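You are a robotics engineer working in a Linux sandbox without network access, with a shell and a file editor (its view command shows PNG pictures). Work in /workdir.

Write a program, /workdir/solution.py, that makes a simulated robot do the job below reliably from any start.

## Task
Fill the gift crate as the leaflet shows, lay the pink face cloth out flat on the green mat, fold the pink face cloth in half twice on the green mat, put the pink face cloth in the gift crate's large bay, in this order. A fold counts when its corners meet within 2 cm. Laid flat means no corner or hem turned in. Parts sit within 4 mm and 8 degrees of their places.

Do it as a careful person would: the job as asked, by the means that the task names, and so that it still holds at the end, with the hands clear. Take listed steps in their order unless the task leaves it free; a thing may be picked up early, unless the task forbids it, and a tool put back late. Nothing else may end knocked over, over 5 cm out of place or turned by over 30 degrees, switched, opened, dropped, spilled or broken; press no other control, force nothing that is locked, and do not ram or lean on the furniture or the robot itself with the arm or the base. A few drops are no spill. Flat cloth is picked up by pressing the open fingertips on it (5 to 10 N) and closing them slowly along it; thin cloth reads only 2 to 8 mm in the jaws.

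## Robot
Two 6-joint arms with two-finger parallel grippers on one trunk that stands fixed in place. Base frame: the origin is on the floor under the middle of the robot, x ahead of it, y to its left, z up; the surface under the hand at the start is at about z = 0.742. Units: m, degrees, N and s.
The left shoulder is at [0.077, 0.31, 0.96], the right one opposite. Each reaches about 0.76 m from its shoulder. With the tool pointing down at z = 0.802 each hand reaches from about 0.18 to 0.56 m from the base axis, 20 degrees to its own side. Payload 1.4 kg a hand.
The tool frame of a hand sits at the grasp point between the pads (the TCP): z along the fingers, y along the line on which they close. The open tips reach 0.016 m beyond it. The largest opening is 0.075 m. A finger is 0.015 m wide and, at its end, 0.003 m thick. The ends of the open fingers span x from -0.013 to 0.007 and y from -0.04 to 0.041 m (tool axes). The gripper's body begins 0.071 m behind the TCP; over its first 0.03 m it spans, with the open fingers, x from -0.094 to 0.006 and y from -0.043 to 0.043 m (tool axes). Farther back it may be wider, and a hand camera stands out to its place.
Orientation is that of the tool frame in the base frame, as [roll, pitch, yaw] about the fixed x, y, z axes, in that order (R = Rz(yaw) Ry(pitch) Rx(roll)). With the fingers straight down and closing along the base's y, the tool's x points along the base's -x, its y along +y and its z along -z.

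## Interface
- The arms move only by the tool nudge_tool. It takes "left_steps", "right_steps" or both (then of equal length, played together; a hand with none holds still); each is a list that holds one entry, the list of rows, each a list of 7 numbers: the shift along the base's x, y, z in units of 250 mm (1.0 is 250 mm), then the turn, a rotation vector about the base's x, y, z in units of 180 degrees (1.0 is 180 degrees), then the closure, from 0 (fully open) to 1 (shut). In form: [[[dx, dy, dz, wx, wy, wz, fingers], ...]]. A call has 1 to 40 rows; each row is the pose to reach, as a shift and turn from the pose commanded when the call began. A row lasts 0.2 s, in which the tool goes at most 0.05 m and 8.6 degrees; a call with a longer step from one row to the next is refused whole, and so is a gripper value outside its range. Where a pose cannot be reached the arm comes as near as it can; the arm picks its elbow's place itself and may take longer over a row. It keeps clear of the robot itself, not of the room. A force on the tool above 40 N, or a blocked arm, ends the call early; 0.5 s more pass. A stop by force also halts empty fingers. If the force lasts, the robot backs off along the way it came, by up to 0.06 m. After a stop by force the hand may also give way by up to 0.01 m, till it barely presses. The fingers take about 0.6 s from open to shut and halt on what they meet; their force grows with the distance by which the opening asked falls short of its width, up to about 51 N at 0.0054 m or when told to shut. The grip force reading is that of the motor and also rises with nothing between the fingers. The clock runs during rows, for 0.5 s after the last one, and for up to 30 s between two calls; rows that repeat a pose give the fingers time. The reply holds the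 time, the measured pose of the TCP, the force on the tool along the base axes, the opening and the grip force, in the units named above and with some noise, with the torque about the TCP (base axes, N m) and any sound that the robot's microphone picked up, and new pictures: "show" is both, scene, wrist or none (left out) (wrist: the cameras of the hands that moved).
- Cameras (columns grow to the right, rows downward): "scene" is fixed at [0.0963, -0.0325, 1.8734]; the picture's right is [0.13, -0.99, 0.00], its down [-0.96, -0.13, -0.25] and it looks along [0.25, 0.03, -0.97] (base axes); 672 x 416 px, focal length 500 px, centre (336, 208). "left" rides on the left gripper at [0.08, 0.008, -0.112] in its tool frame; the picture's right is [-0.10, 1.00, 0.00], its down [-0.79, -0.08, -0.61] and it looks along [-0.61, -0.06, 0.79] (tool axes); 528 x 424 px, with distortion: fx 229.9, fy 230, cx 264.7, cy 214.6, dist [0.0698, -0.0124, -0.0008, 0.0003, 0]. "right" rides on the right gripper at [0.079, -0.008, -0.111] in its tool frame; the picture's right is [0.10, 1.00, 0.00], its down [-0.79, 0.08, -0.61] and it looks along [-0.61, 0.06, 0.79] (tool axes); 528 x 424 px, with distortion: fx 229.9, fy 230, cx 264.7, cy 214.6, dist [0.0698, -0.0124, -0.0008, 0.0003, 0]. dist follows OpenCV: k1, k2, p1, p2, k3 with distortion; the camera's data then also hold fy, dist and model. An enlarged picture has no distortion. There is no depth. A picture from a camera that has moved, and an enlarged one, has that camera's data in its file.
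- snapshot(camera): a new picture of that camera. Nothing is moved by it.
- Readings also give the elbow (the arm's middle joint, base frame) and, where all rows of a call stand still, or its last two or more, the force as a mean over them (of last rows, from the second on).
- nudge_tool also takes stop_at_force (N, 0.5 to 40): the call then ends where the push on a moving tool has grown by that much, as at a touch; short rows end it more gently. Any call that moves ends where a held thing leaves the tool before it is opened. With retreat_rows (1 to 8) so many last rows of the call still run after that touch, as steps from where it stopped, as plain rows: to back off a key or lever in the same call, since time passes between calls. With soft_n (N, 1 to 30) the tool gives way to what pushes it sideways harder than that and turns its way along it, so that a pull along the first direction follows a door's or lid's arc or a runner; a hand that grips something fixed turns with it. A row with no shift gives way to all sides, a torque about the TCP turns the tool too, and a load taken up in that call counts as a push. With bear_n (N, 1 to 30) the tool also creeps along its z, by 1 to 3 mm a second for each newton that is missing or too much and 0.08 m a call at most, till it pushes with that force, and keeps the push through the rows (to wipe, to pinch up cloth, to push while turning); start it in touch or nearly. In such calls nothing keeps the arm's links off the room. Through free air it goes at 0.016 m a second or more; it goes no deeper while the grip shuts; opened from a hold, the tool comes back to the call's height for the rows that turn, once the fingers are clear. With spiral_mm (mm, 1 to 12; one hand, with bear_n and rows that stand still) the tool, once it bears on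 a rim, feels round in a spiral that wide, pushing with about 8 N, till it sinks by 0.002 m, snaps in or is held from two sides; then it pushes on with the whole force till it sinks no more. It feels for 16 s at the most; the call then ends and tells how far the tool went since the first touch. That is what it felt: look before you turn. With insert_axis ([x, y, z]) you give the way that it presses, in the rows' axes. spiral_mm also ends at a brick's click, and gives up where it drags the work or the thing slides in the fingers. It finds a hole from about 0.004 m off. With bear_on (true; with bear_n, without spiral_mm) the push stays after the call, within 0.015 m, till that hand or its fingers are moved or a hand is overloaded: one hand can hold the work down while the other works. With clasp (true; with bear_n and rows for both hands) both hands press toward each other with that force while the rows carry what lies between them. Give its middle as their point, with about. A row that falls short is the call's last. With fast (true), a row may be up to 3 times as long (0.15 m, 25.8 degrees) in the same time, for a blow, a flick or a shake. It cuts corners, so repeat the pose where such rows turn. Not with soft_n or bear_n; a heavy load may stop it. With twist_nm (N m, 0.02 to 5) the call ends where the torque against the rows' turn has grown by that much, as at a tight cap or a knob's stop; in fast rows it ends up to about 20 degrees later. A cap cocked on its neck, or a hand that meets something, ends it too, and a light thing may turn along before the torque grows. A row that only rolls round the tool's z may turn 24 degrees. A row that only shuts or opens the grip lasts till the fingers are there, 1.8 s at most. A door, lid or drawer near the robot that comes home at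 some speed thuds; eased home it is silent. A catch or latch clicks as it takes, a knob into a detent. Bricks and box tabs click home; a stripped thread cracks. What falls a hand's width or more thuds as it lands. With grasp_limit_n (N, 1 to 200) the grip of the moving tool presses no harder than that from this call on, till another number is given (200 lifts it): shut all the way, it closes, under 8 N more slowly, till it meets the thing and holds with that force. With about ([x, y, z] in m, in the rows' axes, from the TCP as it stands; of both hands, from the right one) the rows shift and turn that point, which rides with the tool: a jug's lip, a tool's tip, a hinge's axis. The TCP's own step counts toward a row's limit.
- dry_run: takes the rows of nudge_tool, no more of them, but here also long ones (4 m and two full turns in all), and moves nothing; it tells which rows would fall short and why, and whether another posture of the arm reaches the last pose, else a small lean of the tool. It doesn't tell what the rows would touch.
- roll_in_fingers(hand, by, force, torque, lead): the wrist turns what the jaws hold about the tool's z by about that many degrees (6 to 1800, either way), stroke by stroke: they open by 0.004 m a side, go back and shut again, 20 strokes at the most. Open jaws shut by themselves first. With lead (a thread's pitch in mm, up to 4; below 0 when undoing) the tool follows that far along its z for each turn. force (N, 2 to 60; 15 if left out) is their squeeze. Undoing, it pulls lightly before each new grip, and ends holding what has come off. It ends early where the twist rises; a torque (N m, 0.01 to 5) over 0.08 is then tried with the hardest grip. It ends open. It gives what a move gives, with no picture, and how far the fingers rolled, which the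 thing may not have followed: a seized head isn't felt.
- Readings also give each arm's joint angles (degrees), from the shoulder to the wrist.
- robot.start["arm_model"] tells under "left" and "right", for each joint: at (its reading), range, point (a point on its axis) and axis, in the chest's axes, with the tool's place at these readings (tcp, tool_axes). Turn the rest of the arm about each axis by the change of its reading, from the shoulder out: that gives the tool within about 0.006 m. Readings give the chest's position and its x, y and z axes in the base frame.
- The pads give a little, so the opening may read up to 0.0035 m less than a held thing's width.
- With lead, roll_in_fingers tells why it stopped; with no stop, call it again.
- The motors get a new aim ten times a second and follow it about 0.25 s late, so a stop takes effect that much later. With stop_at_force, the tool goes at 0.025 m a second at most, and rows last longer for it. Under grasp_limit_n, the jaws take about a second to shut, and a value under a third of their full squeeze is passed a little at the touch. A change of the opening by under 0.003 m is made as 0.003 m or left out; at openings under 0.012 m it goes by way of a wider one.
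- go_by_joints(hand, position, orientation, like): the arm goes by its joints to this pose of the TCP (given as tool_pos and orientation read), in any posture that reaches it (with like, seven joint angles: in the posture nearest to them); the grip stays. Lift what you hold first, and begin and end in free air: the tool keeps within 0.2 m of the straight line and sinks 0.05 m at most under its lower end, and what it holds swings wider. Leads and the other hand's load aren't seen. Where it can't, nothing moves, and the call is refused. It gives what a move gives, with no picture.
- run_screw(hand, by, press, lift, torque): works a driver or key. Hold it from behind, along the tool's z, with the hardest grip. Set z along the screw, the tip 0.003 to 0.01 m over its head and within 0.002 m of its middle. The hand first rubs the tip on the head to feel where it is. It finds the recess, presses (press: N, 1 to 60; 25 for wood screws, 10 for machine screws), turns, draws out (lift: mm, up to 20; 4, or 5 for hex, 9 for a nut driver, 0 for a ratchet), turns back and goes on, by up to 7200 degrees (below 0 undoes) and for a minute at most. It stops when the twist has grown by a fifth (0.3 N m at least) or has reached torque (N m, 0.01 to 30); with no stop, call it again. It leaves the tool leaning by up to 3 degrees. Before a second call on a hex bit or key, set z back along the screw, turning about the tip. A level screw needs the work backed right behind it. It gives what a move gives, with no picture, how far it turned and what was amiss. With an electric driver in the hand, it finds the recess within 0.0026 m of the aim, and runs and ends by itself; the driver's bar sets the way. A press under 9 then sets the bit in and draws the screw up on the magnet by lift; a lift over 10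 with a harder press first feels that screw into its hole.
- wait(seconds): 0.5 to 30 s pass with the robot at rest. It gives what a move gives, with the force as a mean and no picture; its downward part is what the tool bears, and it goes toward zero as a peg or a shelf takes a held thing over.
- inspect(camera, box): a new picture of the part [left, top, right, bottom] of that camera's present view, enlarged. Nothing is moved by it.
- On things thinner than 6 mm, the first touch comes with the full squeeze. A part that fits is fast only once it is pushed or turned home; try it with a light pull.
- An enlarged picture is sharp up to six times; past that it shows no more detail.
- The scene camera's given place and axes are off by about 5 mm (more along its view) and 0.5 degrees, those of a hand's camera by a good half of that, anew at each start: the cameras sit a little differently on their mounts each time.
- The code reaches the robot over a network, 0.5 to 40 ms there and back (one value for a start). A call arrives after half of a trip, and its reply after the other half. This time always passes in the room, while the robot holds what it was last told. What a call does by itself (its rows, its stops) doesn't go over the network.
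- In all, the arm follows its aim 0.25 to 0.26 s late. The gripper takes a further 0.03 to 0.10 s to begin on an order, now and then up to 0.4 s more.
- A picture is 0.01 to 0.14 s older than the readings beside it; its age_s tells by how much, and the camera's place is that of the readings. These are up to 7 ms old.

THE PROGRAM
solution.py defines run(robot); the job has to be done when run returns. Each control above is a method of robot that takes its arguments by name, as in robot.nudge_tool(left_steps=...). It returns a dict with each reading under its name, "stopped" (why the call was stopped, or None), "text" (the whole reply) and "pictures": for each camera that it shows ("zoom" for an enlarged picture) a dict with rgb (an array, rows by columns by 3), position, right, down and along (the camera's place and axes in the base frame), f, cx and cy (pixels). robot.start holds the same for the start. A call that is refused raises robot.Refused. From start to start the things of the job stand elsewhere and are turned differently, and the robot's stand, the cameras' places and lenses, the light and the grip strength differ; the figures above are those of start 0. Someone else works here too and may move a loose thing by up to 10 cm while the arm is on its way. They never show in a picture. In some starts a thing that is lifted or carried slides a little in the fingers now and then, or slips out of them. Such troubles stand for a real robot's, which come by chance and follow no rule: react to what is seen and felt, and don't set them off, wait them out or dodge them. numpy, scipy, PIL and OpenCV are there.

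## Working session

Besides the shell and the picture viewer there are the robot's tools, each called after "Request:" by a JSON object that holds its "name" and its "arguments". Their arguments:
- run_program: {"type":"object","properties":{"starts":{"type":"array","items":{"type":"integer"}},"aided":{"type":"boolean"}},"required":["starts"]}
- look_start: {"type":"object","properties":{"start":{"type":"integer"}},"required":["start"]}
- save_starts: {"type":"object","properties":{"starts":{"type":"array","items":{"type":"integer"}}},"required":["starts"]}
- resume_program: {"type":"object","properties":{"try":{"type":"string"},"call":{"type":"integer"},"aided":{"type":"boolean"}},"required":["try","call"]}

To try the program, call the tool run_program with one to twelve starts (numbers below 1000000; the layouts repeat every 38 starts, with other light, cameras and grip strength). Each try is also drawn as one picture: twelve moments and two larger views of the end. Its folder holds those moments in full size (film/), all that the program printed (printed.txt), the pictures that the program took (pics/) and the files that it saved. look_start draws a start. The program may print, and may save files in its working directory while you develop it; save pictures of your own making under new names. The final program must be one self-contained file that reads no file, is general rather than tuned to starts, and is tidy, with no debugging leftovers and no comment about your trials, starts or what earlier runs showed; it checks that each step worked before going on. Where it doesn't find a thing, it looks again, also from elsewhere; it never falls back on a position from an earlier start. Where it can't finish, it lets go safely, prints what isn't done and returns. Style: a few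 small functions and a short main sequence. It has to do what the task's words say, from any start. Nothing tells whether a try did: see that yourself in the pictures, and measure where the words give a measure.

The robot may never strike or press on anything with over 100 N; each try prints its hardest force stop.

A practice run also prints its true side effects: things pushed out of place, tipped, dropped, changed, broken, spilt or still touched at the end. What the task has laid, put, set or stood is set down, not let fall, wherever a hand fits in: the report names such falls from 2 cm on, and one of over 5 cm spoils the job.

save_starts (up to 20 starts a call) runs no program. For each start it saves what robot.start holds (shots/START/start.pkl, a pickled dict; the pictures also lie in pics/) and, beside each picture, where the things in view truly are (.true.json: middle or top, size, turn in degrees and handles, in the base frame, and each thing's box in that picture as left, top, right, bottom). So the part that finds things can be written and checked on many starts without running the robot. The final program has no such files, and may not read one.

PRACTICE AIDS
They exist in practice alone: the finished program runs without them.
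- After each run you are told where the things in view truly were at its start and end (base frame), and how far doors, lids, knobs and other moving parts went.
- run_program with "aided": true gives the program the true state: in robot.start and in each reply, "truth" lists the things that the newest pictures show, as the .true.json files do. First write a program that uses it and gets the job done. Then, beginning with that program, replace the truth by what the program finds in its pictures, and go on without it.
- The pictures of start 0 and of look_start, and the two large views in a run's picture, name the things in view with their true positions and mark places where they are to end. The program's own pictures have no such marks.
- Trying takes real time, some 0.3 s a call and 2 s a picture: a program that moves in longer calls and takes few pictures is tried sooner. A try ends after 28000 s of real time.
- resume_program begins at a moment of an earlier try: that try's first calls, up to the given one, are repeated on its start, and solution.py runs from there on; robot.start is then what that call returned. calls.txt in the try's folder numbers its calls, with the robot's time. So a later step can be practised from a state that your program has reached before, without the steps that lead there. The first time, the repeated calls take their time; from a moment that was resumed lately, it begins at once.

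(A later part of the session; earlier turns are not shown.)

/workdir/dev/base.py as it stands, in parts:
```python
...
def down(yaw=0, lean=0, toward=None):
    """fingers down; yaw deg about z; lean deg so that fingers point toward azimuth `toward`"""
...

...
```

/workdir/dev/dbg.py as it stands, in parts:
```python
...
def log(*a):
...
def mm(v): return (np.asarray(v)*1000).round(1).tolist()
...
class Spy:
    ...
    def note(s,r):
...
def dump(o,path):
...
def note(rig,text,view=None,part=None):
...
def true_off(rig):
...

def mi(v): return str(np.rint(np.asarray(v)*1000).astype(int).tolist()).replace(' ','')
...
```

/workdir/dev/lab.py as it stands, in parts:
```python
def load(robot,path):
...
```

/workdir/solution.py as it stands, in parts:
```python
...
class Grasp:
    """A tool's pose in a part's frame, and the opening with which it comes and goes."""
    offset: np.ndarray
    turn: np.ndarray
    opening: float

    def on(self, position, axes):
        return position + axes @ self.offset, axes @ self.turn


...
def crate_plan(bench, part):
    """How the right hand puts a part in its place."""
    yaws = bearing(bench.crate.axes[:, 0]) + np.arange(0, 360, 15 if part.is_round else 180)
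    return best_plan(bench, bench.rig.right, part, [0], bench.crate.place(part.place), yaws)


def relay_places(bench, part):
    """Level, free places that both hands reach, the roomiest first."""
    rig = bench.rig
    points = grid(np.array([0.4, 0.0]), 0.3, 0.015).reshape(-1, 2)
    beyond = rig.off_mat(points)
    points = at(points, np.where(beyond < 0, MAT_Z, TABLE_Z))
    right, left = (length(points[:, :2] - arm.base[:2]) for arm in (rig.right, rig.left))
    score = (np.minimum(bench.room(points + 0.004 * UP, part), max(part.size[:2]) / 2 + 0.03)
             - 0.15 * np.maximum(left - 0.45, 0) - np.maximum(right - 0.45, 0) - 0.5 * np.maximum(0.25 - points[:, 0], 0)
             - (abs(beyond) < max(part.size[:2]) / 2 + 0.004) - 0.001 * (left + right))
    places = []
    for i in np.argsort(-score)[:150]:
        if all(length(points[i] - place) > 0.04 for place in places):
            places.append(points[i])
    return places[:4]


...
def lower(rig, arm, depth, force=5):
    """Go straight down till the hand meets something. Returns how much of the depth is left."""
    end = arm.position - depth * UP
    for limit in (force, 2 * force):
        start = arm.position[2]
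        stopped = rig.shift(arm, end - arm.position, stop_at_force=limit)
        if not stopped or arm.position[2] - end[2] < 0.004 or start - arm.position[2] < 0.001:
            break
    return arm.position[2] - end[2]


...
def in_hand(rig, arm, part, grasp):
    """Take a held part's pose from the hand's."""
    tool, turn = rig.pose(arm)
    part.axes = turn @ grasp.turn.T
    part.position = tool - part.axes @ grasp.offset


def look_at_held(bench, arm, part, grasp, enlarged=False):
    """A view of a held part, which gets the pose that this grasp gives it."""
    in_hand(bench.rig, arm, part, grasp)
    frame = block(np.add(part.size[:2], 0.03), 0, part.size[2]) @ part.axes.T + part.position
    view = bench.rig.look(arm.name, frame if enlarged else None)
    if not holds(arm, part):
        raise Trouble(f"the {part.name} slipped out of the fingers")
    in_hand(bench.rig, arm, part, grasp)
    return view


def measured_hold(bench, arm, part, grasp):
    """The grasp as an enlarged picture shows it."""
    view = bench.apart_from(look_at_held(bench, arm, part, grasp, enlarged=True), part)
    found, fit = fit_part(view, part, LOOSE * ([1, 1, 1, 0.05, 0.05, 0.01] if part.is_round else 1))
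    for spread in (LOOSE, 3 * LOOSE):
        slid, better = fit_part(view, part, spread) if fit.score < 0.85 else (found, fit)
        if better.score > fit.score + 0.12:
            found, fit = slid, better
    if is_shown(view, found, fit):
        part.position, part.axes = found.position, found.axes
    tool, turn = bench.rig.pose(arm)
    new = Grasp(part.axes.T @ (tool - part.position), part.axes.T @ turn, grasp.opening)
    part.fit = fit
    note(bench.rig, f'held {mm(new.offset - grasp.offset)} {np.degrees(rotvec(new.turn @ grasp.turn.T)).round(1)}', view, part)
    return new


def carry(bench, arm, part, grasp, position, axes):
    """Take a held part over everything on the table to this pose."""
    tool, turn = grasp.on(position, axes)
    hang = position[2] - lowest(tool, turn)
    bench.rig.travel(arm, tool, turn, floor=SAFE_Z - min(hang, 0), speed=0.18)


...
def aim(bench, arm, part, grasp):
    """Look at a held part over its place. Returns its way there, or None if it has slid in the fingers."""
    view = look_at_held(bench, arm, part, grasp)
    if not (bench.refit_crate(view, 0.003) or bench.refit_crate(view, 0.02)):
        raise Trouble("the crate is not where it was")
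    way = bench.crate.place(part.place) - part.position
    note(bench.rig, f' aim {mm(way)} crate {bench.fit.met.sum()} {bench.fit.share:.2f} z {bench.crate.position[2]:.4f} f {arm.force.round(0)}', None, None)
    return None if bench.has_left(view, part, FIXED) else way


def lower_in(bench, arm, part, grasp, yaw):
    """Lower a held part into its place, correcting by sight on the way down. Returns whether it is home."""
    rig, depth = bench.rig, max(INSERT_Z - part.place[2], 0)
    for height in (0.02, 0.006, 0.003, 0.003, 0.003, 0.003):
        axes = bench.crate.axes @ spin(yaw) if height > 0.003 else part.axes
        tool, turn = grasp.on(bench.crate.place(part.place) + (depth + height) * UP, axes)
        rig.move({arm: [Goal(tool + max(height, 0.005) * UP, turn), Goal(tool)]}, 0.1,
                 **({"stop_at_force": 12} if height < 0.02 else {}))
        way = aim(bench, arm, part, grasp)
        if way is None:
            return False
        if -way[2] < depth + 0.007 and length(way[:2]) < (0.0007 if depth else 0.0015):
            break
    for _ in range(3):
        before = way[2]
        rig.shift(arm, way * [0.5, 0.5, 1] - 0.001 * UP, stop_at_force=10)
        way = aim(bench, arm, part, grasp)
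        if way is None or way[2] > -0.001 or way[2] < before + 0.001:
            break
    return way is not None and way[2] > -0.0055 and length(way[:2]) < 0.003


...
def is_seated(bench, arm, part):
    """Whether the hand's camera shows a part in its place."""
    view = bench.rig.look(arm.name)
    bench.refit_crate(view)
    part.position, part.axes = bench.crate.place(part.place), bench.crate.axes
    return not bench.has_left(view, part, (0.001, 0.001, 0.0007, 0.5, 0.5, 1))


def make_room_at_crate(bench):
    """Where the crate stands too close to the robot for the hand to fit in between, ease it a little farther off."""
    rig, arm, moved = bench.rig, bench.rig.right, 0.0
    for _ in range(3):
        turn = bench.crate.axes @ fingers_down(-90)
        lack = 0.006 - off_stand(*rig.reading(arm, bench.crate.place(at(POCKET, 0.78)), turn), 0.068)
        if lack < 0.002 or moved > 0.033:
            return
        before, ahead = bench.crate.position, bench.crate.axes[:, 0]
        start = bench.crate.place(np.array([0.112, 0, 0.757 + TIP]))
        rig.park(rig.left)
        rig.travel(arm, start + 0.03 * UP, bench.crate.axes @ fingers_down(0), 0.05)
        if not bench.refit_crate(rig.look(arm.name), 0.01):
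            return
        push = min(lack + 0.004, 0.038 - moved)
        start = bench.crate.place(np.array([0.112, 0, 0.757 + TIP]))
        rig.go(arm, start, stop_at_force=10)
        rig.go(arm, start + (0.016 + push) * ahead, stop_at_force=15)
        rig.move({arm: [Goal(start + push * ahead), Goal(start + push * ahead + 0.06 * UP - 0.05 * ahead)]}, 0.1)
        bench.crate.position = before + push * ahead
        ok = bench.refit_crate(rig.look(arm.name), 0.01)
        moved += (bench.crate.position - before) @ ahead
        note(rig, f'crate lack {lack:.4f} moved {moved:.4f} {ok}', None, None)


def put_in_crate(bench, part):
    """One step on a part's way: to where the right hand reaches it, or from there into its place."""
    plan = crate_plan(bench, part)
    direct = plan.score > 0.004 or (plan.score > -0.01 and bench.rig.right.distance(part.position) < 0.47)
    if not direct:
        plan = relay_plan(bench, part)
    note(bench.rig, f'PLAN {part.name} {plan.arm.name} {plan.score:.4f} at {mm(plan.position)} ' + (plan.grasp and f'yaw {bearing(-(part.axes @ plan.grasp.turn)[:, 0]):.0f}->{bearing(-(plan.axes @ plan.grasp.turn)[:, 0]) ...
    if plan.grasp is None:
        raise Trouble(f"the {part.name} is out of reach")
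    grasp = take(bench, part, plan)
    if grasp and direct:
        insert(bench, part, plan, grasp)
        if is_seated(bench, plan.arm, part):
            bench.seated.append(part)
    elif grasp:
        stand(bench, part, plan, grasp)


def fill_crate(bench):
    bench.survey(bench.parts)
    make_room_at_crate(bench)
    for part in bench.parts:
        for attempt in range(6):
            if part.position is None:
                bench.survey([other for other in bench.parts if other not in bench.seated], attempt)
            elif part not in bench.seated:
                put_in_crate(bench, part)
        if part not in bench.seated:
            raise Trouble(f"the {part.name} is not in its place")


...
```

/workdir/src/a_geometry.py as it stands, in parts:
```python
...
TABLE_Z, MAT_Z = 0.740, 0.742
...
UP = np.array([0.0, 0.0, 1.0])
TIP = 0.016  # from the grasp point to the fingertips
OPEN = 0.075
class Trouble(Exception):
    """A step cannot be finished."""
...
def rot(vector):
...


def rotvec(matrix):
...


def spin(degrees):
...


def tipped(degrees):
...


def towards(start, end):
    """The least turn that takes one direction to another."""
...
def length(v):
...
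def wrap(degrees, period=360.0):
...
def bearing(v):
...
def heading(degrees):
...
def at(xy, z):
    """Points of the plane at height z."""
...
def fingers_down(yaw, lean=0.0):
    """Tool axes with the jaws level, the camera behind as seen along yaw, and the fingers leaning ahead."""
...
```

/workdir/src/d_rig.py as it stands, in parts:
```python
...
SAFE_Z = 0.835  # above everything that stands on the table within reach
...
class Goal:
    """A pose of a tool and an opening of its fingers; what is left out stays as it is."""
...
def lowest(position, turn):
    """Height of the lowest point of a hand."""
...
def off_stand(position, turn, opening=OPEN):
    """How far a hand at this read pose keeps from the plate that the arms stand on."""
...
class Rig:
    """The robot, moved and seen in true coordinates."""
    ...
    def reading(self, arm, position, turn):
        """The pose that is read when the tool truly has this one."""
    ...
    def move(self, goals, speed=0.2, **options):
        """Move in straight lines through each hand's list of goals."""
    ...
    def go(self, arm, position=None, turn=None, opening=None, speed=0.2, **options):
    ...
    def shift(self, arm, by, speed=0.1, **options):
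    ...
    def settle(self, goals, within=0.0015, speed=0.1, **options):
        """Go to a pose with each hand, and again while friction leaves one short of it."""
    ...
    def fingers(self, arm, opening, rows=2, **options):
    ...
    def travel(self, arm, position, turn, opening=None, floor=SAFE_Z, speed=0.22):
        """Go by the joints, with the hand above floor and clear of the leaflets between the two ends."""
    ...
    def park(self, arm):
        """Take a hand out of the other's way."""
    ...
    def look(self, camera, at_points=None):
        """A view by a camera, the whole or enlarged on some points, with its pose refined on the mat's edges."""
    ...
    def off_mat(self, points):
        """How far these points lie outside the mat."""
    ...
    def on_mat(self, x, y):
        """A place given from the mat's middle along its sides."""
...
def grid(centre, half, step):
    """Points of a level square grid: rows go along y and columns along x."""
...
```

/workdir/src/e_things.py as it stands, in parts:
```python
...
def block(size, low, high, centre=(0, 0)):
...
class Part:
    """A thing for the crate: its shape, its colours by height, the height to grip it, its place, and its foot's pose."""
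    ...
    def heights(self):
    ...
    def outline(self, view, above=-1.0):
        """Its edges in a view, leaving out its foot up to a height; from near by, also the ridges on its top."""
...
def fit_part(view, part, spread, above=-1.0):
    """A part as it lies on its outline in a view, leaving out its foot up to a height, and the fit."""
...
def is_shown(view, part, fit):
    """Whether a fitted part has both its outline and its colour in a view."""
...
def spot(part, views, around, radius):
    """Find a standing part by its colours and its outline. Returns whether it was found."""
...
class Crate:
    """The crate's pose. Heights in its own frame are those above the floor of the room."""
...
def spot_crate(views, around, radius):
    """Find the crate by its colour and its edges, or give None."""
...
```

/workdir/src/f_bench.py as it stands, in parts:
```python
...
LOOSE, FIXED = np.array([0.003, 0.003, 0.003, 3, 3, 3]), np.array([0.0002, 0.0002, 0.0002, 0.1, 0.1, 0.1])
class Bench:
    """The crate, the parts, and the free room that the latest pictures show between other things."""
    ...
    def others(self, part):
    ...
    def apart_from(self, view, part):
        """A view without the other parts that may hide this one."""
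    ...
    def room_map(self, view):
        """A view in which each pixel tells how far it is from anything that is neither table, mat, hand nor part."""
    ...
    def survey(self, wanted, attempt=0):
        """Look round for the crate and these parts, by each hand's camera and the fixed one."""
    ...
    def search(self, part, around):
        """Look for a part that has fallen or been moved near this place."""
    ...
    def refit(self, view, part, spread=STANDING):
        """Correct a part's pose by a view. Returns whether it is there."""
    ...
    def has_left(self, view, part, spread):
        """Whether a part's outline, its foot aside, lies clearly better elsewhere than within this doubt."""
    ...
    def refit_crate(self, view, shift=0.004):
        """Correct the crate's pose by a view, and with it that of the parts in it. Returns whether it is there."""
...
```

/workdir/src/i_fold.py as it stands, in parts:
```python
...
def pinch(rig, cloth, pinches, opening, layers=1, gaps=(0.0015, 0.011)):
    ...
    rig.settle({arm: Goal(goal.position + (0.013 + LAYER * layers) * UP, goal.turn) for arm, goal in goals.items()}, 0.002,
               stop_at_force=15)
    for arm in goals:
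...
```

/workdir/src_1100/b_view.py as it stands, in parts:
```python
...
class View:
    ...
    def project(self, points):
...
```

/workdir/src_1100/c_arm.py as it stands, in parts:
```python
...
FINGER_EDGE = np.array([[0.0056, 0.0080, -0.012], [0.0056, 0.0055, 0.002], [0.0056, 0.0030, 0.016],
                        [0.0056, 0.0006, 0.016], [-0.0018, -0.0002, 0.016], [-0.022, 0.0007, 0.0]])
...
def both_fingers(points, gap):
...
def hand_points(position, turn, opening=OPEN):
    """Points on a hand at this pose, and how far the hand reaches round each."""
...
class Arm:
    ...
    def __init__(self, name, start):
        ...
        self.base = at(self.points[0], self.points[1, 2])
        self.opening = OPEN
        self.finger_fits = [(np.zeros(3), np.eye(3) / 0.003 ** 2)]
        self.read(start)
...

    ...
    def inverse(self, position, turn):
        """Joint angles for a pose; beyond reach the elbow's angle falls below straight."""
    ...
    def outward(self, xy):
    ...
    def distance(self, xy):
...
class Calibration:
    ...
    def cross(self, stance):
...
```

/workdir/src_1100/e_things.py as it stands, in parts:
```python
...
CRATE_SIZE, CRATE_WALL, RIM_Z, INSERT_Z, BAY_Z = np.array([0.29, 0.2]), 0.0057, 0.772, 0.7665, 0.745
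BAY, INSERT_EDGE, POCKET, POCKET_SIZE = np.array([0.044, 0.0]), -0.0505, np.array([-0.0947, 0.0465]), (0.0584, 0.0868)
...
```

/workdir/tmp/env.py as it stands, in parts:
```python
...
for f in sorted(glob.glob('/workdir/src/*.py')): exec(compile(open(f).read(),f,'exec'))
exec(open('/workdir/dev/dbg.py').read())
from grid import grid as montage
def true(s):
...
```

```bash
cd /workdir && cat > src/g_parts.py <<'E'


# ---------------------------------------------------------------- planning how to move a part

PAD = np.array([-0.002, 0.0, 0.008])  # the middle of the finger pads, in tool axes
ROOMY = 0.018
LEANS = (-40, -33, -22, -10, 0, 10, 20, 30, 38, 45, 50, 54, 58)


@dataclass
class Grasp:
    """A tool's pose in a part's frame, and the opening with which it comes and goes."""
    offset: np.ndarray
    turn: np.ndarray
    opening: float

    def on(self, position, axes):
        return position + axes @ self.offset, axes @ self.turn


@dataclass
class Setting:
    """How a held part is set down: on what place, with the jaws along what yaw, and tipped how far about them."""
    place: np.ndarray
    yaw: float
    tip: float = 0.0
    toll: float = 0.0

    def pose(self, part, grasp):
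        axes = spin(self.yaw) @ tipped(self.tip) @ spin(-bearing(grasp.turn[:, 1]))
        return self.place - at(axes[:, 2] * part.size[2] / 2, (np.concatenate(part.shape) @ axes[2]).min()), axes


@dataclass
class Plan:
    """How a hand takes a part, where it sets it down, and how much room (m) that leaves."""
    score: float
    arm: Arm
    goal: Goal = None
    setting: Setting = None


def grasps(part, leans):
    """Ways to take a part, cheapest first: the cost, and the hand as its fingers begin to close."""
    found, bottom, square = [], part.heights.min(), bearing(part.axes[:, 2 if part.is_lying else 1])
    for lean, spare in itertools.product(leans, (0.024, 0.013)):
        opening, ways = min(part.size[0] + spare, OPEN), [(0, 180), [0], [0], [0]]
        if part.is_round and not part.is_lying:
            ways = [np.arange(0, 360, 15 if lean < 45 else 7.5), [0], [0], [0] if lean < 45 else [0, -0.006]]
        elif not part.is_round and not part.is_lying and len(leans) > 1 and opening == OPEN:
            ways[1:] = (0, -12, 12, -22, 22), (0, -12, 12), (0, -0.02, 0.02)
        for yaw, askew, roll, along in itertools.product(*ways):
            ahead = at(heading(square + yaw), 0)
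            turn = spin(askew) @ rot(np.radians(roll) * ahead) @ fingers_down(square + yaw, lean)
            tool = part.along(part.grip) + along * ahead - turn @ PAD
            tool[2] = max(tool[2], bottom + 0.004 - (np.concatenate(both_fingers(FINGER_EDGE, opening)) @ turn[2]).min())
            cost = (1e-4 * abs(lean) + 2e-4 * abs(askew) + 5e-4 * abs(roll) + 0.2 * (0.024 - spare)
                    + (0.7 * abs(along) + 0.03 * abs(turn[:, 1] @ part.axes[:, 2]) if part.is_round else 0.1 * abs(along)))
            found.append((cost, Goal(tool, turn, opening)))
    return sorted(found, key=lambda way: way[0])


def as_held(part, tool, turn, opening):
    """The grasp that comes of shutting the jaws at this pose: they turn the part square to them and centre it."""
    jaws, own, grip = turn[:, 1], part.axes[:, 2 if part.is_round else 0], part.along(part.grip)
    along = (own @ jaws) * jaws
    axes = towards(own, own - along if part.is_round else along) @ part.axes
    foot = grip + ((tool - grip) @ jaws) * jaws - part.grip * axes[:, 2]
    return Grasp((tool - foot) @ axes, axes.T @ turn, opening)


def ease(bench, arm, part, tool, turn, opening):
    """The room (m) that a hand has at a part in this pose, less tolls for nearing the joints' limits and for failures."""
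    if arm.slack(tool, turn) < -8:
        return -1.0
    read = bench.rig.reading(arm, tool, turn)
    slack = min(arm.slack(*read), arm.slack(read[0] + 0.04 * UP, read[1]))
    points, radii = hand_points(tool, turn, opening)
    room = min((bench.room(points + np.multiply.outer([0, 0.02, 0.045], UP)[:, None], part) - radii).min(),
               2 * ((points[:, 2] - radii).min() - TABLE_Z) + 0.006, 0.7 * off_stand(*read, opening) + 0.002, ROOMY)
    failures = sum(length(tool - old) < 0.02 and length(rotvec(turn @ old_turn.T)) < 0.3 for old, old_turn in arm.failures)
    return room - 0.0007 * max(9 - slack, 0) - 0.004 * max(-slack, 0) - 1e-5 * abs(arm.inverse(*read)[6]) - 0.012 * failures


def best_setting(bench, arm, part, grasp, settings):
    """The ease of the easiest of these settings for a held part, and that setting."""
    best = (-2.0, None)
    for setting in sorted(settings, key=lambda setting: setting.toll):
        if ROOMY - setting.toll <= best[0]:
            break
        score = ease(bench, arm, part, *grasp.on(*setting.pose(part, grasp)), grasp.opening) - setting.toll
        best = max(best, (score, setting), key=lambda pair: pair[0])
    return best


def best_plan(bench, arm, part, leans, settings):
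    """The easiest way for a hand to take a part with one of these leans, and bring it to one of these settings."""
    best, known = Plan(-1.0, arm), {}
    for cost, goal in grasps(part, leans):
        if ROOMY - cost <= best.score:
            break
        taking = ease(bench, arm, part, goal.position, goal.turn, goal.opening)
        if taking - cost > max(best.score, -0.05):
            held = as_held(part, goal.position, goal.turn, goal.opening)
            key = tuple(np.rint(np.r_[held.turn[2] / 0.06, held.offset @ held.turn / 0.004, held.opening / 0.001]))
            if key not in known:
                known[key] = best_setting(bench, arm, part, held, settings)
            setting_down, setting = known[key]
            score = min(taking, setting_down) - cost + 0.2 * (max(taking, setting_down) - ROOMY)
            if score > best.score:
                best = Plan(score, arm, goal, setting)
    return best


def relay_places(bench, part):
    """Level, free places that both hands reach, the roomiest first."""
    rig = bench.rig
    points = grid(np.array([0.4, 0.0]), 0.3, 0.015).reshape(-1, 2)
    beyond = rig.off_mat(points)
    points = at(points, np.where(beyond < 0, MAT_Z, TABLE_Z))
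    right, left = (length(points[:, :2] - arm.base[:2]) for arm in (rig.right, rig.left))
    score = (np.minimum(bench.room(points + 0.004 * UP, part), max(part.size[:2]) / 2 + 0.03)
             - 0.15 * np.maximum(left - 0.45, 0) - np.maximum(right - 0.45, 0) - 0.5 * np.maximum(0.25 - points[:, 0], 0)
             - (abs(beyond) < max(part.size[:2]) / 2 + 0.004) - (bench.crate.beyond(points) < 0.05) - 0.001 * (left + right))
    places = []
    for i in np.argsort(-score)[:150]:
        if score[i] > score.max() - 0.02 and all(length(points[i] - place) > 0.04 for place in places):
            places.append(points[i])
    return places[:4]


def relay_settings(bench, arm, part):
    """Ways to set a part down on the table: upright, or else on its side with its top toward the hand's shoulder."""
    settings = []
    for (rank, place), yaw in itertools.product(enumerate(relay_places(bench, part)), np.arange(0, 360, 15)):
        toll = 0.001 * rank
        if not part.is_round:
            toll += ROOMY - max(ease(bench, bench.rig.right, part, place + 0.025 * UP, fingers_down(yaw + side), OPEN)
                                for side in (90, -90))
        settings.append(Setting(place, yaw, 0, toll))
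        for tip in (90, -90) if part.axes[2, 2] < 0.7 else ():
            settings.append(Setting(place, yaw, tip, 0.01 + 0.001 * rank + 1e-4 * abs(wrap(yaw + tip - arm.outward(place)))))
    return settings


def relay_plan(bench, part):
    """How a hand brings a part to a better place on the table."""
    best = Plan(-1.0, None)
    for arm in sorted(bench.rig.arms, key=lambda arm: arm.distance(part.middle)):
        if best.score < 0.008:
            best = max(best, best_plan(bench, arm, part, LEANS, relay_settings(bench, arm, part)), key=lambda plan: plan.score)
    return best


def crate_plan(bench, part):
    """How the right hand puts a part in its place."""
    if part.axes[2, 2] < 0.99:
        return Plan(-1.0, None)
    yaws = bearing(bench.crate.axes[:, 0]) + np.arange(0, 360, 15 if part.is_round else 180)
    return best_plan(bench, bench.rig.right, part, [0], [Setting(bench.crate.place(part.place), yaw) for yaw in yaws])


# ---------------------------------------------------------------- filling the crate

class Lost(Exception):
    """A part has left the fingers, or is not where it was."""


def lower(rig, arm, depth, force=5):
    """Go straight down till the hand meets something."""
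    end = arm.position - depth * UP
    for limit in (force, 2 * force):
        start = arm.position[2]
        stopped = rig.shift(arm, end - arm.position, stop_at_force=limit)
        if not stopped or arm.position[2] - end[2] < 0.004 or start - arm.position[2] < 0.001:
            break


def holds(arm, part):
    return arm.opening == 0 and abs(arm.gap - part.size[0] + 0.002) < 0.006


def let_go(rig, arm, part, opening):
    rig.fingers(arm, opening, rows=3)
    rig.shift(arm, max(part.heights.max() + 0.04 - rig.pose(arm)[0][2], 0.04) * UP)


def take(bench, part, plan):
    """Pick a part up. Returns how it sits in the hand, or None if it was missed."""
    rig, arm, goal, before = bench.rig, plan.arm, plan.goal, replace(part)
    rise = (part.heights.max() + 0.048 - goal.position[2]) * UP
    rig.park(rig.other(arm))
    rig.travel(arm, goal.position + rise, goal.turn, goal.opening)
    view = rig.look(arm.name)
    there = bench.refit(view, part)
    note(rig, f'hover {there} {mm(part.middle - before.middle)}', view, part)
    if not there or length(part.middle - before.middle) > 0.015:
        raise Lost
    turned = rot(UP * rotvec(part.axes @ before.axes.T) * (part.is_lying or not part.is_round))
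    tool, turn = part.middle + turned @ (goal.position - before.middle), turned @ goal.turn
    rig.settle({arm: Goal(tool + rise - 0.025 * UP, turn)}, 0.002)
    rig.go(arm, tool, turn, stop_at_force=8)
    if rig.pose(arm)[0][2] - tool[2] > 0.004:
        lower(rig, arm, rig.pose(arm)[0][2] - tool[2], 8)
    off = rig.pose(arm)[0] - tool
    if off[2] < 0.007 and length(off[:2]) < 0.008:
        rig.fingers(arm, 0, rows=4)
    note(rig, f'down {mm(off)} gap {arm.gap:.4f}')
    if holds(arm, part):
        return as_held(part, *rig.pose(arm), goal.opening)
    arm.failures.append((tool, turn))
    let_go(rig, arm, part, goal.opening)
    return None


def in_hand(rig, arm, part, grasp):
    """Take a held part's pose from the hand's."""
    tool, turn = rig.pose(arm)
    part.axes = turn @ grasp.turn.T
    part.position = tool - part.axes @ grasp.offset


def look_at_held(bench, arm, part, grasp, enlarged=False):
    """A view of a held part, which gets the pose that this grasp gives it."""
    in_hand(bench.rig, arm, part, grasp)
    frame = block(np.add(part.size[:2], 0.03), 0, part.size[2]) @ part.axes.T + part.position
    view = bench.rig.look(arm.name, frame if enlarged else None)
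    if not holds(arm, part):
        raise Lost
    in_hand(bench.rig, arm, part, grasp)
    return view


def measured_hold(bench, arm, part, grasp):
    """The grasp as an enlarged picture shows it."""
    view = bench.apart_from(look_at_held(bench, arm, part, grasp, enlarged=True), part)
    found, fit = fit_part(view, part, LOOSE * ([1, 1, 1, 0.05, 0.05, 0.05] if part.is_round else 1))
    for spread in (LOOSE, 3 * LOOSE):
        slid, better = fit_part(view, part, spread) if fit.score < 0.85 else (found, fit)
        if better.score > fit.score + 0.12:
            found, fit = slid, better
    if is_shown(view, found, fit):
        part.position, part.axes = found.position, found.axes
    tool, turn = bench.rig.pose(arm)
    new = Grasp(part.axes.T @ (tool - part.position), part.axes.T @ turn, grasp.opening)
    part.fit = fit
    note(bench.rig, f'held {mm(new.offset - grasp.offset)} {np.degrees(rotvec(new.turn @ grasp.turn.T)).round(1)}', view, part)
    return new


def carry(bench, arm, part, grasp, position, axes):
    """Take a held part over everything on the table to this pose."""
    in_hand(bench.rig, arm, part, grasp)
    hang = max(lowest(*grasp.on(one.position, one.axes)) - one.heights.min()
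               for one in (part, replace(part, position=position, axes=axes)))
    bench.rig.travel(arm, *grasp.on(position, axes), floor=SAFE_Z + max(hang, 0), speed=0.18)


def stand(bench, arm, part, grasp, setting=None):
    """Set a held part down on the table: so, or where the hand does not get there, in another way."""
    rig = bench.rig
    for _ in range(3):
        setting = setting or best_setting(bench, arm, part, grasp, relay_settings(bench, arm, part))[1]
        position, axes = setting.pose(part, grasp)
        carry(bench, arm, part, grasp, position + 0.03 * UP, axes)
        grasp = measured_hold(bench, arm, part, grasp)
        position, axes = setting.pose(part, grasp)
        tool, turn = grasp.on(position + 0.01 * UP, axes)
        rig.settle({arm: Goal(tool, turn)}, 0.002)
        if length(rig.pose(arm)[0] - tool) < 0.007:
            break
        arm.failures.append(grasp.on(position, axes))
        setting = None
    lower(rig, arm, rig.pose(arm)[0][2] - tool[2] + 0.015)
    in_hand(rig, arm, part, grasp)
    part.position, part.axes = at(part.position, position[2]), towards(part.axes[:, 2], axes[:, 2]) @ part.axes
    note(rig, f'stood {(rig.pose(arm)[0][2] - tool[2] + 0.01) * 1000:.1f}', None, part)
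    let_go(rig, arm, part, grasp.opening)


def free_hand(bench, arm, part):
    """Open a hand, after setting down by touch what it may still hold."""
    rig = bench.rig
    if arm.opening == 0 and arm.gap > 0.008:
        place = relay_places(bench, part)[0]
        turn = spin(arm.outward(place) - arm.outward(arm.position)) @ rig.pose(arm)[1]
        rig.travel(arm, place + 0.13 * UP, turn, floor=SAFE_Z + 0.05)
        lower(rig, arm, 0.13 - TIP)
        part.position = place
        rig.fingers(arm, OPEN, rows=3)
    rig.shift(arm, 0.05 * UP)


def aim(bench, arm, part, grasp):
    """Look at a held part over its place. Returns its way there, or None if it has slid in the fingers."""
    view = look_at_held(bench, arm, part, grasp)
    if not bench.find_crate(view):
        return None
    way = bench.crate.place(part.place) - part.position
    note(bench.rig, f' aim {mm(way)} crate {bench.fit.met.sum()} {bench.fit.share:.2f} z {bench.crate.position[2]:.4f} f {arm.force.round(0)}', None, None)
    return None if bench.has_left(view, part, FIXED) else way


def lower_in(bench, arm, part, grasp, yaw):
    """Lower a held part into its place, correcting by sight on the way down. Returns whether it is home."""
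    rig, depth = bench.rig, max(INSERT_Z - part.place[2], 0)
    for height in (0.02, 0.006, 0.003, 0.003, 0.003, 0.003):
        axes = bench.crate.axes @ spin(yaw) if height > 0.003 else part.axes
        tool, turn = grasp.on(bench.crate.place(part.place) + (depth + height) * UP, axes)
        rig.move({arm: [Goal(tool + max(height, 0.005) * UP, turn), Goal(tool)]}, 0.1,
                 **({"stop_at_force": 12} if height < 0.02 else {}))
        way = aim(bench, arm, part, grasp)
        if way is None:
            return False
        if -way[2] < depth + 0.007 and length(way[:2]) < (0.0007 if depth else 0.0015):
            break
    for _ in range(3):
        before = way[2]
        rig.shift(arm, way * [0.5, 0.5, 1] - 0.001 * UP, stop_at_force=10)
        way = aim(bench, arm, part, grasp)
        if way is None or way[2] > -0.001 or way[2] < before + 0.001:
            break
    return way is not None and way[2] > -0.0055 and length(way[:2]) < 0.003


def insert(bench, arm, part, grasp, setting):
    """Put a held part in its place in the crate, or if it does not go in, back on the table."""
    yaw = setting.yaw - bearing(grasp.turn[:, 1]) - bearing(bench.crate.axes[:, 0])
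    yaw = yaw if part.is_round else 180 * round(yaw / 180)
    for _ in range(4):
        carry(bench, arm, part, grasp, bench.crate.place(part.place + [0.09, 0, 0.05]), bench.crate.axes @ spin(yaw))
        found = bench.find_crate(look_at_held(bench, arm, part, grasp))
        grasp = measured_hold(bench, arm, part, grasp)
        if found and lower_in(bench, arm, part, grasp, yaw):
            let_go(bench.rig, arm, part, min(grasp.opening, part.size[0] + 0.01))
            if not is_seated(bench, arm, part):
                raise Lost
            bench.seated.append(part)
            return
    stand(bench, arm, part, grasp)


def is_seated(bench, arm, part):
    """Whether the hand's camera shows a part in its place."""
    view = bench.rig.look(arm.name)
    bench.refit_crate(view)
    part.position, part.axes = bench.crate.place(part.place), bench.crate.axes
    return not bench.has_left(view, part, (0.001, 0.001, 0.0007, 0.5, 0.5, 1))


def make_room_at_crate(bench):
    """Where the crate stands too close to the robot for the hand to fit in between, ease it a little farther off."""
    rig, arm, moved = bench.rig, bench.rig.right, 0.0
    for _ in range(3):
        turn = bench.crate.axes @ fingers_down(-90)
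        lack = 0.006 - off_stand(*rig.reading(arm, bench.crate.place(at(POCKET, 0.78)), turn), 0.068)
        if lack < 0.002 or moved > 0.033:
            return
        before, ahead = bench.crate.position, bench.crate.axes[:, 0]
        start = bench.crate.place(np.array([0.112, 0, 0.757 + TIP]))
        rig.park(rig.left)
        rig.travel(arm, start + 0.03 * UP, bench.crate.axes @ fingers_down(0), 0.05)
        if not bench.refit_crate(rig.look(arm.name), 0.01):
            return
        push = min(lack + 0.004, 0.038 - moved)
        start = bench.crate.place(np.array([0.112, 0, 0.757 + TIP]))
        rig.go(arm, start, stop_at_force=10)
        rig.go(arm, start + (0.016 + push) * ahead, stop_at_force=15)
        rig.move({arm: [Goal(start + push * ahead), Goal(start + push * ahead + 0.06 * UP - 0.05 * ahead)]}, 0.1)
        bench.crate.position = before + push * ahead
        ok = bench.refit_crate(rig.look(arm.name), 0.01)
        moved += (bench.crate.position - before) @ ahead
        note(rig, f'crate lack {lack:.4f} moved {moved:.4f} {ok}', None, None)


def next_move(bench, part, relayed):
    """The part to move, its plan, and what to do with it: into its place, to a better place, or out of this one's way."""
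    direct = crate_plan(bench, part)
    if direct.score > (-0.01 if relayed else 0.004):
        return part, direct, insert
    plan = relay_plan(bench, part)
    for other in bench.others(part) if max(plan.score, direct.score) < 0 else []:
        if other not in bench.seated and length(other.position - part.position) < 0.16:
            place, other.position = other.position, None
            gain = relay_plan(bench, part).score - plan.score
            other.position = place
            if gain > 0.004 and (aside := relay_plan(bench, other)).score > plan.score:
                return other, aside, stand
    return (part, direct, insert) if direct.score > plan.score else (part, plan, stand)


def move_part(bench, part, plan, set_down):
    """Carry out a plan. Returns whether it held; a part that is lost on the way is looked for."""
    note_plan(bench, part, plan)
    if plan.goal is None:
        raise Trouble(f"the {part.name} is out of reach")
    try:
        grasp = take(bench, part, plan)
        if grasp:
            set_down(bench, plan.arm, part, grasp, plan.setting)
        return grasp is not None
    except Lost:
        note(bench.rig, 'LOST', None, part)
        free_hand(bench, plan.arm, part)
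        bench.search(part, part.position)
        return False


def fill_crate(bench):
    """Put each part that is not yet in its place there, in the leaflet's order."""
    for part in bench.parts:
        relayed = False
        for attempt in range(12):
            if part.position is None:
                bench.survey([other for other in bench.parts if other not in bench.seated], attempt % 3)
            elif part not in bench.seated:
                moved, *how = next_move(bench, part, relayed)
                relayed = move_part(bench, moved, *how) and moved is part
        if part not in bench.seated:
            raise Trouble(f"the {part.name} is not in its place")
E
python3 - <<'E'
def sub(path, old, new, count=1):
    s=open(path).read(); assert old in s,(path,old[:60]); open(path,'w').write(s.replace(old,new,count))
sub('src/c_arm.py','''        self.opening = OPEN
''','''        self.opening, self.failures = OPEN, []
''')
open('src/f_bench.py','a').write('''
    def find_crate(self, view):
        """Find the crate in a view, where it was or near there. Returns whether it was found."""
        if self.refit_crate(view, 0.003) or self.refit_crate(view, 0.02):
            return True
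        self.crate = spot_crate([view, self.rig.look("scene")], self.crate.position, 0.35) or self.crate
        return self.refit_crate(view, 0.01)
''')
open('dev/dbg.py','a').write('''def note_plan(bench,part,plan):
    g,s=plan.goal,plan.setting
    note(bench.rig,f'PLAN {part.name} {plan.score*1000:.1f} '+(g and f'{plan.arm.name} yaw {bearing(np.cross(g.turn[:,1],UP)):.0f} lean {np.degrees(np.arcsin(g.turn[2,0])):.0f} roll {np.degrees(g.turn[2,1]):.0f} gap {g.opening*1000:.0f} to {mi(s.place)} yaw {wrap(s.yaw-90):.0f} tip {s.tip}' or ''))
def note_found(rig,part,place,views,near):
    r=rig.robot; t=r.T.get(part.name); out=f'{r.n:3d} {r.clock:5.0f} FOUND {part.name} spot {mi(place)}'
    if part.position is not None: out+=f' at {mi(part.middle)} tilt {np.degrees(np.arccos(part.axes[2,2])):.0f} to {bearing(part.axes[:,2]):.0f}'
    if t: out+=f" | true {mi(np.array(t['centre'])+np.r_[true_off(rig),0])} tilt {t['tilt']}"
    log(out); u8=lambda V:[replace(v,rgb=v.rgb.astype(np.uint8)) for v in V]
    dump((replace(part),place,u8(views),u8(near),t,t and true_off(rig)),f'f{r.n:03d}.pkl'); ims=[]
    for v in near:
        im=np.ascontiguousarray(v.rgb[:,:,::-1]).astype(np.uint8)
        if part.position is not None:
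            for p in v.project(part.outline(v)[::2,0]):
                if abs(p).max()<5000: cv2.circle(im,tuple(np.rint(p*16).astype(int)),24,(0,255,0),-1,cv2.LINE_AA,4)
        ims.append(cv2.resize(im,(260,260),interpolation=cv2.INTER_AREA))
    if ims: cv2.imwrite(f'f{r.n:03d}.jpg',np.hstack(ims))
''')
E
cat > tmp/t8.py <<'E'
exec(open('/workdir/tmp/env.py').read())
import time
class F:
    def __init__(s,n): s.start=pickle.load(open(f'/workdir/shots/{n}/start.pkl','rb'))
def d(pl):
    g,s=pl.goal,pl.setting
    return f'{pl.score*1000:.0f} '+(g and f'{pl.arm.name[0]} yaw {bearing(np.cross(g.turn[:,1],UP)):.0f} lean {np.degrees(np.arcsin(g.turn[2,0])):.0f} roll {np.degrees(g.turn[2,1]):.0f} to {mi(s.place[:2])} yaw {wrap(s.yaw-90):.0f} tip {s.tip}' or '')
def world(s):
    T=true(s); rig=Rig(F(s)); rig.mat=np.array(T["gift crate's large bay"]['top'][:2])+[-0.019,0.325]; b=Bench(rig)
    b.crate=Crate(at(np.maximum(rig.mat+[-.025,-.325],[.335,-9]),RIM_Z),np.eye(3))
    for p in b.parts:
        t=T.get(p.name)
        if t: p.position=at(t['centre'][:2],0.741); p.axes=spin(t['yaw']+90)
    obs=[Part('sign',(0.01,0.13,0.075),0,0,0,0,None,at(rig.on_mat(.075,.425),.74)),Part('tray',(0.15,0.151,0.02),0,0,0,0,None,at(rig.on_mat(-.08,.425),.74)),Part('cl',(0.2,0.28,0.055),0,0,0,0,None,at(rig.on_mat(.03,0),.74))]
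    b.room=lambda P,part:np.min([o.distance(P) for o in obs+b.others(part)],0)
    return rig,b
if __name__=='__main__':
  for s in map(int,sys.argv[1:]) if sys.argv[1:] else range(38):
    rig,b=world(s); out=''; t0=time.time()
    for p in b.parts:
        if p.position is None: continue
        relayed=False
        for k in range(6):
            m,pl,how=next_move(b,p,relayed)
            if pl.score<0.003 or m is not p or k>1: out+=f' | {m.name[-4:]} r {rig.left.distance(m.position):.2f} {how.__name__} {d(pl)}'
            if how is insert or pl.goal is None: break
            m.position,m.axes=pl.setting.pose(m,as_held(m,pl.goal.position,pl.goal.turn,0)); relayed=m is p
        p.position,p.axes=b.crate.place(p.place),b.crate.axes; b.seated.append(p)
    if out: print(s,f'{time.time()-t0:.0f}s',out,flush=True)
E
(timeout 560 python3 tmp/t8.py $(seq 0 18) > tmp/o1.txt 2>&1 &) ; timeout 560 python3 tmp/t8.py $(seq 19 37) > tmp/o2.txt 2>&1; sleep 5; cat tmp/o1.txt tmp/o2.txt | cut -c1-420
```

```text
8 2s  | soap r 0.72 stand -32 l yaw -14 lean -50 roll 0 to [250,0] yaw -90 tip 0
9 7s  | dish r 0.18 stand 1 l yaw -13 lean 10 roll 0 to [250,0] yaw -90 tip 0
10 62s  | dish r 0.24 stand -26 l yaw -33 lean 0 roll 0 to [190,0] yaw 0 tip 0 | dish r 0.33 insert -11 r yaw 0 lean 0 roll 0 to [240,-304] yaw -90 tip 0.0 | soap r 0.40 stand 1 l yaw -38 lean 0 roll 0 to [205,0] yaw 0 tip 0 | soap r 0.33 insert -1 r yaw -0 lean 0 roll 0 to [240,-304] yaw -90 tip 0.0
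11 4s  | dish r 0.57 stand -1 l yaw -124 lean 22 roll 0 to [250,0] yaw -105 tip 0
12 7s  | dish r 0.22 stand 2 l yaw 21 lean 0 roll 0 to [250,0] yaw -75 tip 0
13 82s  | dish r 0.14 stand -30 l yaw -50 lean 0 roll 0 to [190,0] yaw 0 tip 0 | dish r 0.33 insert -11 r yaw 0 lean 0 roll 0 to [240,-204] yaw 90 tip 0.0 | soap r 0.27 stand 1 l yaw 43 lean 0 roll 0 to [205,0] yaw 0 tip 0 | soap r 0.33 insert -1 r yaw 0 lean 0 roll 0 to [240,-204] yaw 90 tip 0.0
16 5s  | dish r 0.20 stand 2 l yaw 3 lean 10 roll 0 to [250,0] yaw -90 tip 0
17 2s  | vial r 0.70 stand 2 l yaw 20 lean -58 roll 0 to [250,0] yaw -90 tip 0
21 9s  | dish r 0.19 stand -1 l yaw 11 lean 0 roll 0 to [250,0] yaw -75 tip 0
25 6s  | dish r 0.18 stand 1 l yaw 34 lean 10 roll 0 to [250,0] yaw -90 tip 0
27 102s  | dish r 0.43 stand -27 l yaw 100 lean 0 roll 0 to [190,0] yaw 0 tip 0 | dish r 0.33 insert -11 r yaw 0 lean 0 roll 0 to [240,-304] yaw -90 tip 0.0 | soap r 0.30 stand 1 l yaw -106 lean 0 roll 0 to [205,0] yaw 0 tip 0 | soap r 0.33 insert -1 r yaw -0 lean 0 roll 0 to [240,-304] yaw -90 tip 0.0
29 101s  | dish r 0.19 stand -27 l yaw -41 lean 0 roll 0 to [190,0] yaw 0 tip 0 | dish r 0.33 insert -11 r yaw 0 lean 0 roll 0 to [240,-304] yaw -90 tip 0.0 | soap r 0.46 stand 1 l yaw -83 lean 0 roll 0 to [205,0] yaw 0 tip 0 | soap r 0.33 insert -1 r yaw -0 lean 0 roll 0 to [240,-304] yaw -90 tip 0.0
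35 132s  | dish r 0.21 insert -12 r yaw 101 lean 0 roll 0 to [240,-354] yaw -90 tip 0.0 | soap r 0.29 stand 1 l yaw -18 lean 0 roll 0 to [205,0] yaw 0 tip 0 | soap r 0.33 insert -1 r yaw -0 lean 0 roll 0 to [240,-354] yaw -90 tip 0.0 |  jar r 0.59 stand 2 l yaw -26 lean -38 roll 0 to [205,0] yaw -150 tip 0
36 7s  | dish r 0.23 stand 2 r yaw -171 lean 10 roll 0 to [250,45] yaw 75 tip 0
37 9s  | dish r 0.23 stand 2 l yaw 23 lean 0 roll 0 to [250,0] yaw -75 tip 0
```

```bash
cd /workdir && sed -i 's/np.arcsin(g.turn\[2,0\])/np.arcsin(-g.turn[2,0])/' dev/dbg.py tmp/t8.py && ls -d runs/019_* | tr '\n' ' '; cat tmp/t7.py
```

```text
runs/019_start11 runs/019_start13 runs/019_start27 runs/019_start29 runs/019_start33 runs/019_start4 runs/019_start6 runs/019_start8 exec(open('/workdir/tmp/env.py').read())
import time
ims=[]
for s in (4,8,11,13,27,29,33,6):
    rig,V,T,off=survey(s); b=Bench(rig); views=[v for c,v,j in V]
    for p in b.parts: spot(p,[b.apart_from(v,p) for v in views],rig.on_mat(0.05,0.05),0.48)
    b.crate=spot_crate(views[-4:],rig.on_mat(0,-0.2),0.5)
    if b.crate.position[0]<0.33: b.crate.position[0]=0.335
    for v in views: b.note_room(v)
    G=grid(np.array([0.48,0.05]),0.45,0.004); R=[b.room(at(G,z),None) for z in (0.746,0.79,0.85)]
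    im=np.stack([(ramp(r,0,0.04)*255).astype(np.uint8).T[::-1,::-1] for r in R],-1); im=cv2.resize(im,None,fx=2,fy=2)
    px=lambda p:np.stack([(0.5-p[...,1])/0.002,(0.93-p[...,0])/0.002],-1)
    print(s)
    for p in b.parts:
        t0=time.time(); pl=relay_plan(b,p)
        if pl.grasp is None: print('  none',p.name); continue
        d=lambda pl,p:f'{pl.score*1000:.0f} yaw {bearing(-(p.axes @ pl.grasp.turn)[:, 0]):.0f}->{bearing(-(pl.axes @ pl.grasp.turn)[:, 0]):.0f} lean {np.degrees(np.arccos(-pl.grasp.turn[2, 2])):.0f} gap {pl.grasp.opening:.3f}'
        out=f'  {p.name[-4:]} L {d(pl,p)} at {pl.position[:2].round(2)}'
        dots(im,px(hand_points(*pl.grasp.on(p.position,p.axes),pl.grasp.opening)[0]),(0,0,255),1); dots(im,px(pl.position),(0,160,0),4)
        p.position,p.axes=pl.position,pl.axes; pl=crate_plan(b,p); print(out,'| R',pl.grasp and d(pl,p),f'{time.time()-t0:.1f}s')
        p.position,p.axes=b.crate.place(p.place),b.crate.axes; b.seated.append(p)
    ims.append(im)
montage(ims,4,'tmp/a.png')
```

```bash
cd /workdir && cat > tmp/t7.py <<'E'
exec(open('/workdir/tmp/t8.py').read().split("if __name__")[0])
def real(s):
    rig,V,T,off=survey(s); b=Bench(rig); views=[v for c,v,j in V]
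    for a in rig.arms: a.failures=[]
    for p in b.parts: spot(p,[b.apart_from(v,p) for v in views],rig.on_mat(0.05,0.05),0.48)
    b.crate=spot_crate(views[-4:],rig.on_mat(0,-0.2),0.5)
    if b.crate.position[0]<0.33: b.crate.position[0]=0.345
    b.maps=[b.room_map(v) for v in views]
    return rig,b
def play(b,p):
    relayed=False; out=''; t0=time.time()
    for k in range(6):
        m,pl,how=next_move(b,p,relayed)
        out+=f' | {m.name[-4:] if m is not p else ""} {how.__name__[:3]} {d(pl)}'
        if how is insert or pl.goal is None: break
        m.position,m.axes=pl.setting.pose(m,as_held(m,pl.goal.position,pl.goal.turn,0)); relayed=m is p
    return f'{time.time()-t0:.0f}s'+out.replace(' roll 0','').replace(' tip 0.0','').replace(' tip 0','').replace('roll -0 ','')
if __name__=='__main__':
  for s in map(int,sys.argv[1:]):
    rig,b=real(s); print(s,mi(rig.mat))
    for p in b.parts:
        if p.position is not None: print('  ',p.name[-4:],mi(p.position[:2]),play(b,p),flush=True)
        p.position,p.axes=b.crate.place(p.place),b.crate.axes; b.seated.append(p)
E
(timeout 560 python3 tmp/t7.py 4 8 11 13 > tmp/o1.txt 2>&1 &) ; timeout 560 python3 tmp/t7.py 27 29 33 6 > tmp/o2.txt 2>&1; sleep 15; cat tmp/o1.txt tmp/o2.txt | cut -c1-260
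```

```text
4 [375,-30]
   dish [249,248] 1s |  sta 9 l yaw 97 lean 10 to [250,-60] yaw -105 |  ins 14 r yaw 75 lean -0 to [255,-307] yaw 90
   soap [385,221] 1s |  sta 16 l yaw -60 lean -10 to [250,-45] yaw -75 |  ins 9 r yaw 60 lean -0 to [255,-307] yaw 90
   vial [586,214] 1s |  sta 16 l yaw -122 lean -10 to [250,0] yaw -60 |  ins 16 r yaw 60 lean -0 to [255,-373] yaw -90
    jar [735,120] 1s |  sta -3 l yaw -7 lean 58 to [250,-45] yaw -90 |  ins 17 r yaw 53 lean -0 to [255,-420] yaw -90
8 [500,-30]
   dish [425,199] 1s |  sta 13 l yaw -62 lean -0 to [370,30] yaw -45 |  ins 14 r yaw 135 lean -0 to [381,-308] yaw 90
   soap [772,120] 2s |  sta -11 l yaw -7 lean 54 to [355,0] yaw -75 |  ins 8 r yaw 52 lean -0 to [381,-308] yaw 90
   vial [513,263] 2s |  sta 10 l yaw 30 lean 10 to [340,0] yaw -45 |  ins 16 r yaw 45 lean -0 to [380,-375] yaw -90
    jar [584,227] 0s |  sta 17 l yaw -90 lean -0 to [340,15] yaw -60 |  ins 17 r yaw 60 lean -0 to [380,-422] yaw -90
11 [375,-70]
   dish [623,279] 3s |  sta -8 l yaw -123 lean -10 to [250,0] yaw 60 |  ins 15 r yaw 60 lean -0 to [255,-349] yaw -90
   soap [276,196] 1s |  sta 18 l yaw 0 lean -0 to [250,0] yaw -60 |  ins 9 r yaw 60 lean -0 to [255,-349] yaw -90
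   vial [526,148] 0s |  sta 17 l yaw 60 lean -0 to [250,0] yaw -60 |  ins 16 r yaw 60 lean -0 to [255,-415] yaw -90
    jar [444,188] 0s |  sta 18 l yaw -15 lean -0 to [250,0] yaw -60 |  ins 18 r yaw 60 lean -0 to [255,-462] yaw -75
13 [325,80]
   dish [189,318] 4s |  sta 7 l yaw -29 lean -10 to [250,0] yaw -105 |  ins 17 r yaw 75 lean -0 to [250,-199] yaw 90
   soap [322,347] 1s |  sta 15 l yaw -90 lean -22 to [250,0] yaw -105 |  ins 9 r yaw 60 lean -0 to [250,-199] yaw 90
   vial [418,314] 1s |  sta 18 l yaw -0 lean -0 to [250,0] yaw -60 |  ins 16 r yaw 60 lean -0 to [250,-265] yaw -90
    jar [504,386] 0s |  sta 18 l yaw 31 lean -0 to [250,0] yaw -60 |  ins 17 r yaw 60 lean -0 to [250,-312] yaw -90
27 [340,-30]
   dish [501,299] 3s |  sta 6 l yaw -80 lean 10 to [250,-150] yaw -105 |  ins 12 r yaw 75 lean -0 to [250,-309] yaw -90
   soap [364,226] 4s |  sta 11 l yaw -120 lean -10 to [250,-165] yaw 15 |  ins 8 r yaw -60 lean -0 to [250,-309] yaw -90
   vial [433,260] 0s |  sta 17 l yaw -45 lean -0 to [250,-105] yaw -60 |  ins 16 r yaw 45 lean -0 to [250,-375] yaw -90
    jar [233,235] 0s |  sta 17 l yaw -16 lean -0 to [250,-105] yaw -75 |  ins 18 r yaw 45 lean -0 to [250,-422] yaw -90
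29 [340,-40]
   dish [251,218] 1s |  sta 12 l yaw -41 lean -22 to [295,60] yaw 30 |  ins 10 r yaw 30 lean -0 to [250,-318] yaw 90
   soap [522,197] 1s |  sta 16 l yaw -105 lean -0 to [250,15] yaw -60 |  ins 8 r yaw -45 lean -0 to [250,-318] yaw 90
   vial [591,252] 1s |  sta 13 l yaw 1 lean 30 to [250,0] yaw -90 |  ins 16 r yaw 60 lean -0 to [250,-384] yaw -90
33 [370,-265]
   dish [228,-7] 11s |  sta -2 r yaw 54 lean -0 to [250,-210] yaw -90 |  ins 17 r yaw 90 lean -0 to [250,-543] yaw -90
   soap [335,-8] 0s |  ins 7 r yaw -15 lean -0 to [250,-543] yaw -90
   vial [674,-82] 1s |  sta 12 r yaw 22 lean 45 to [250,-105] yaw 90 |  ins 16 r yaw 38 lean -0 to [250,-609] yaw -90
    jar [477,29] 0s |  ins 5 r yaw -75 lean -0 to [250,-656] yaw -60
6 [380,130]
   dish [274,396] 1s |  sta 11 l yaw -60 lean -22 to [250,15] yaw 60 |  ins 15 r yaw 60 lean -0 to [260,-149] yaw 90
   soap [373,405] 2s |  sta 12 l yaw 0 lean 10 to [295,0] yaw -45 |  ins 9 r yaw 45 lean -0 to [260,-149] yaw 90
   vial [543,442] 1s |  sta 17 l yaw 15 lean 10 to [250,0] yaw -60 |  ins 15 r yaw 60 lean -0 to [260,-215] yaw -90
    jar [452,392] 0s |  sta 18 l yaw 15 lean -0 to [250,0] yaw -60 |  ins 17 r yaw 60 lean -0 to [260,-262] yaw 90
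```

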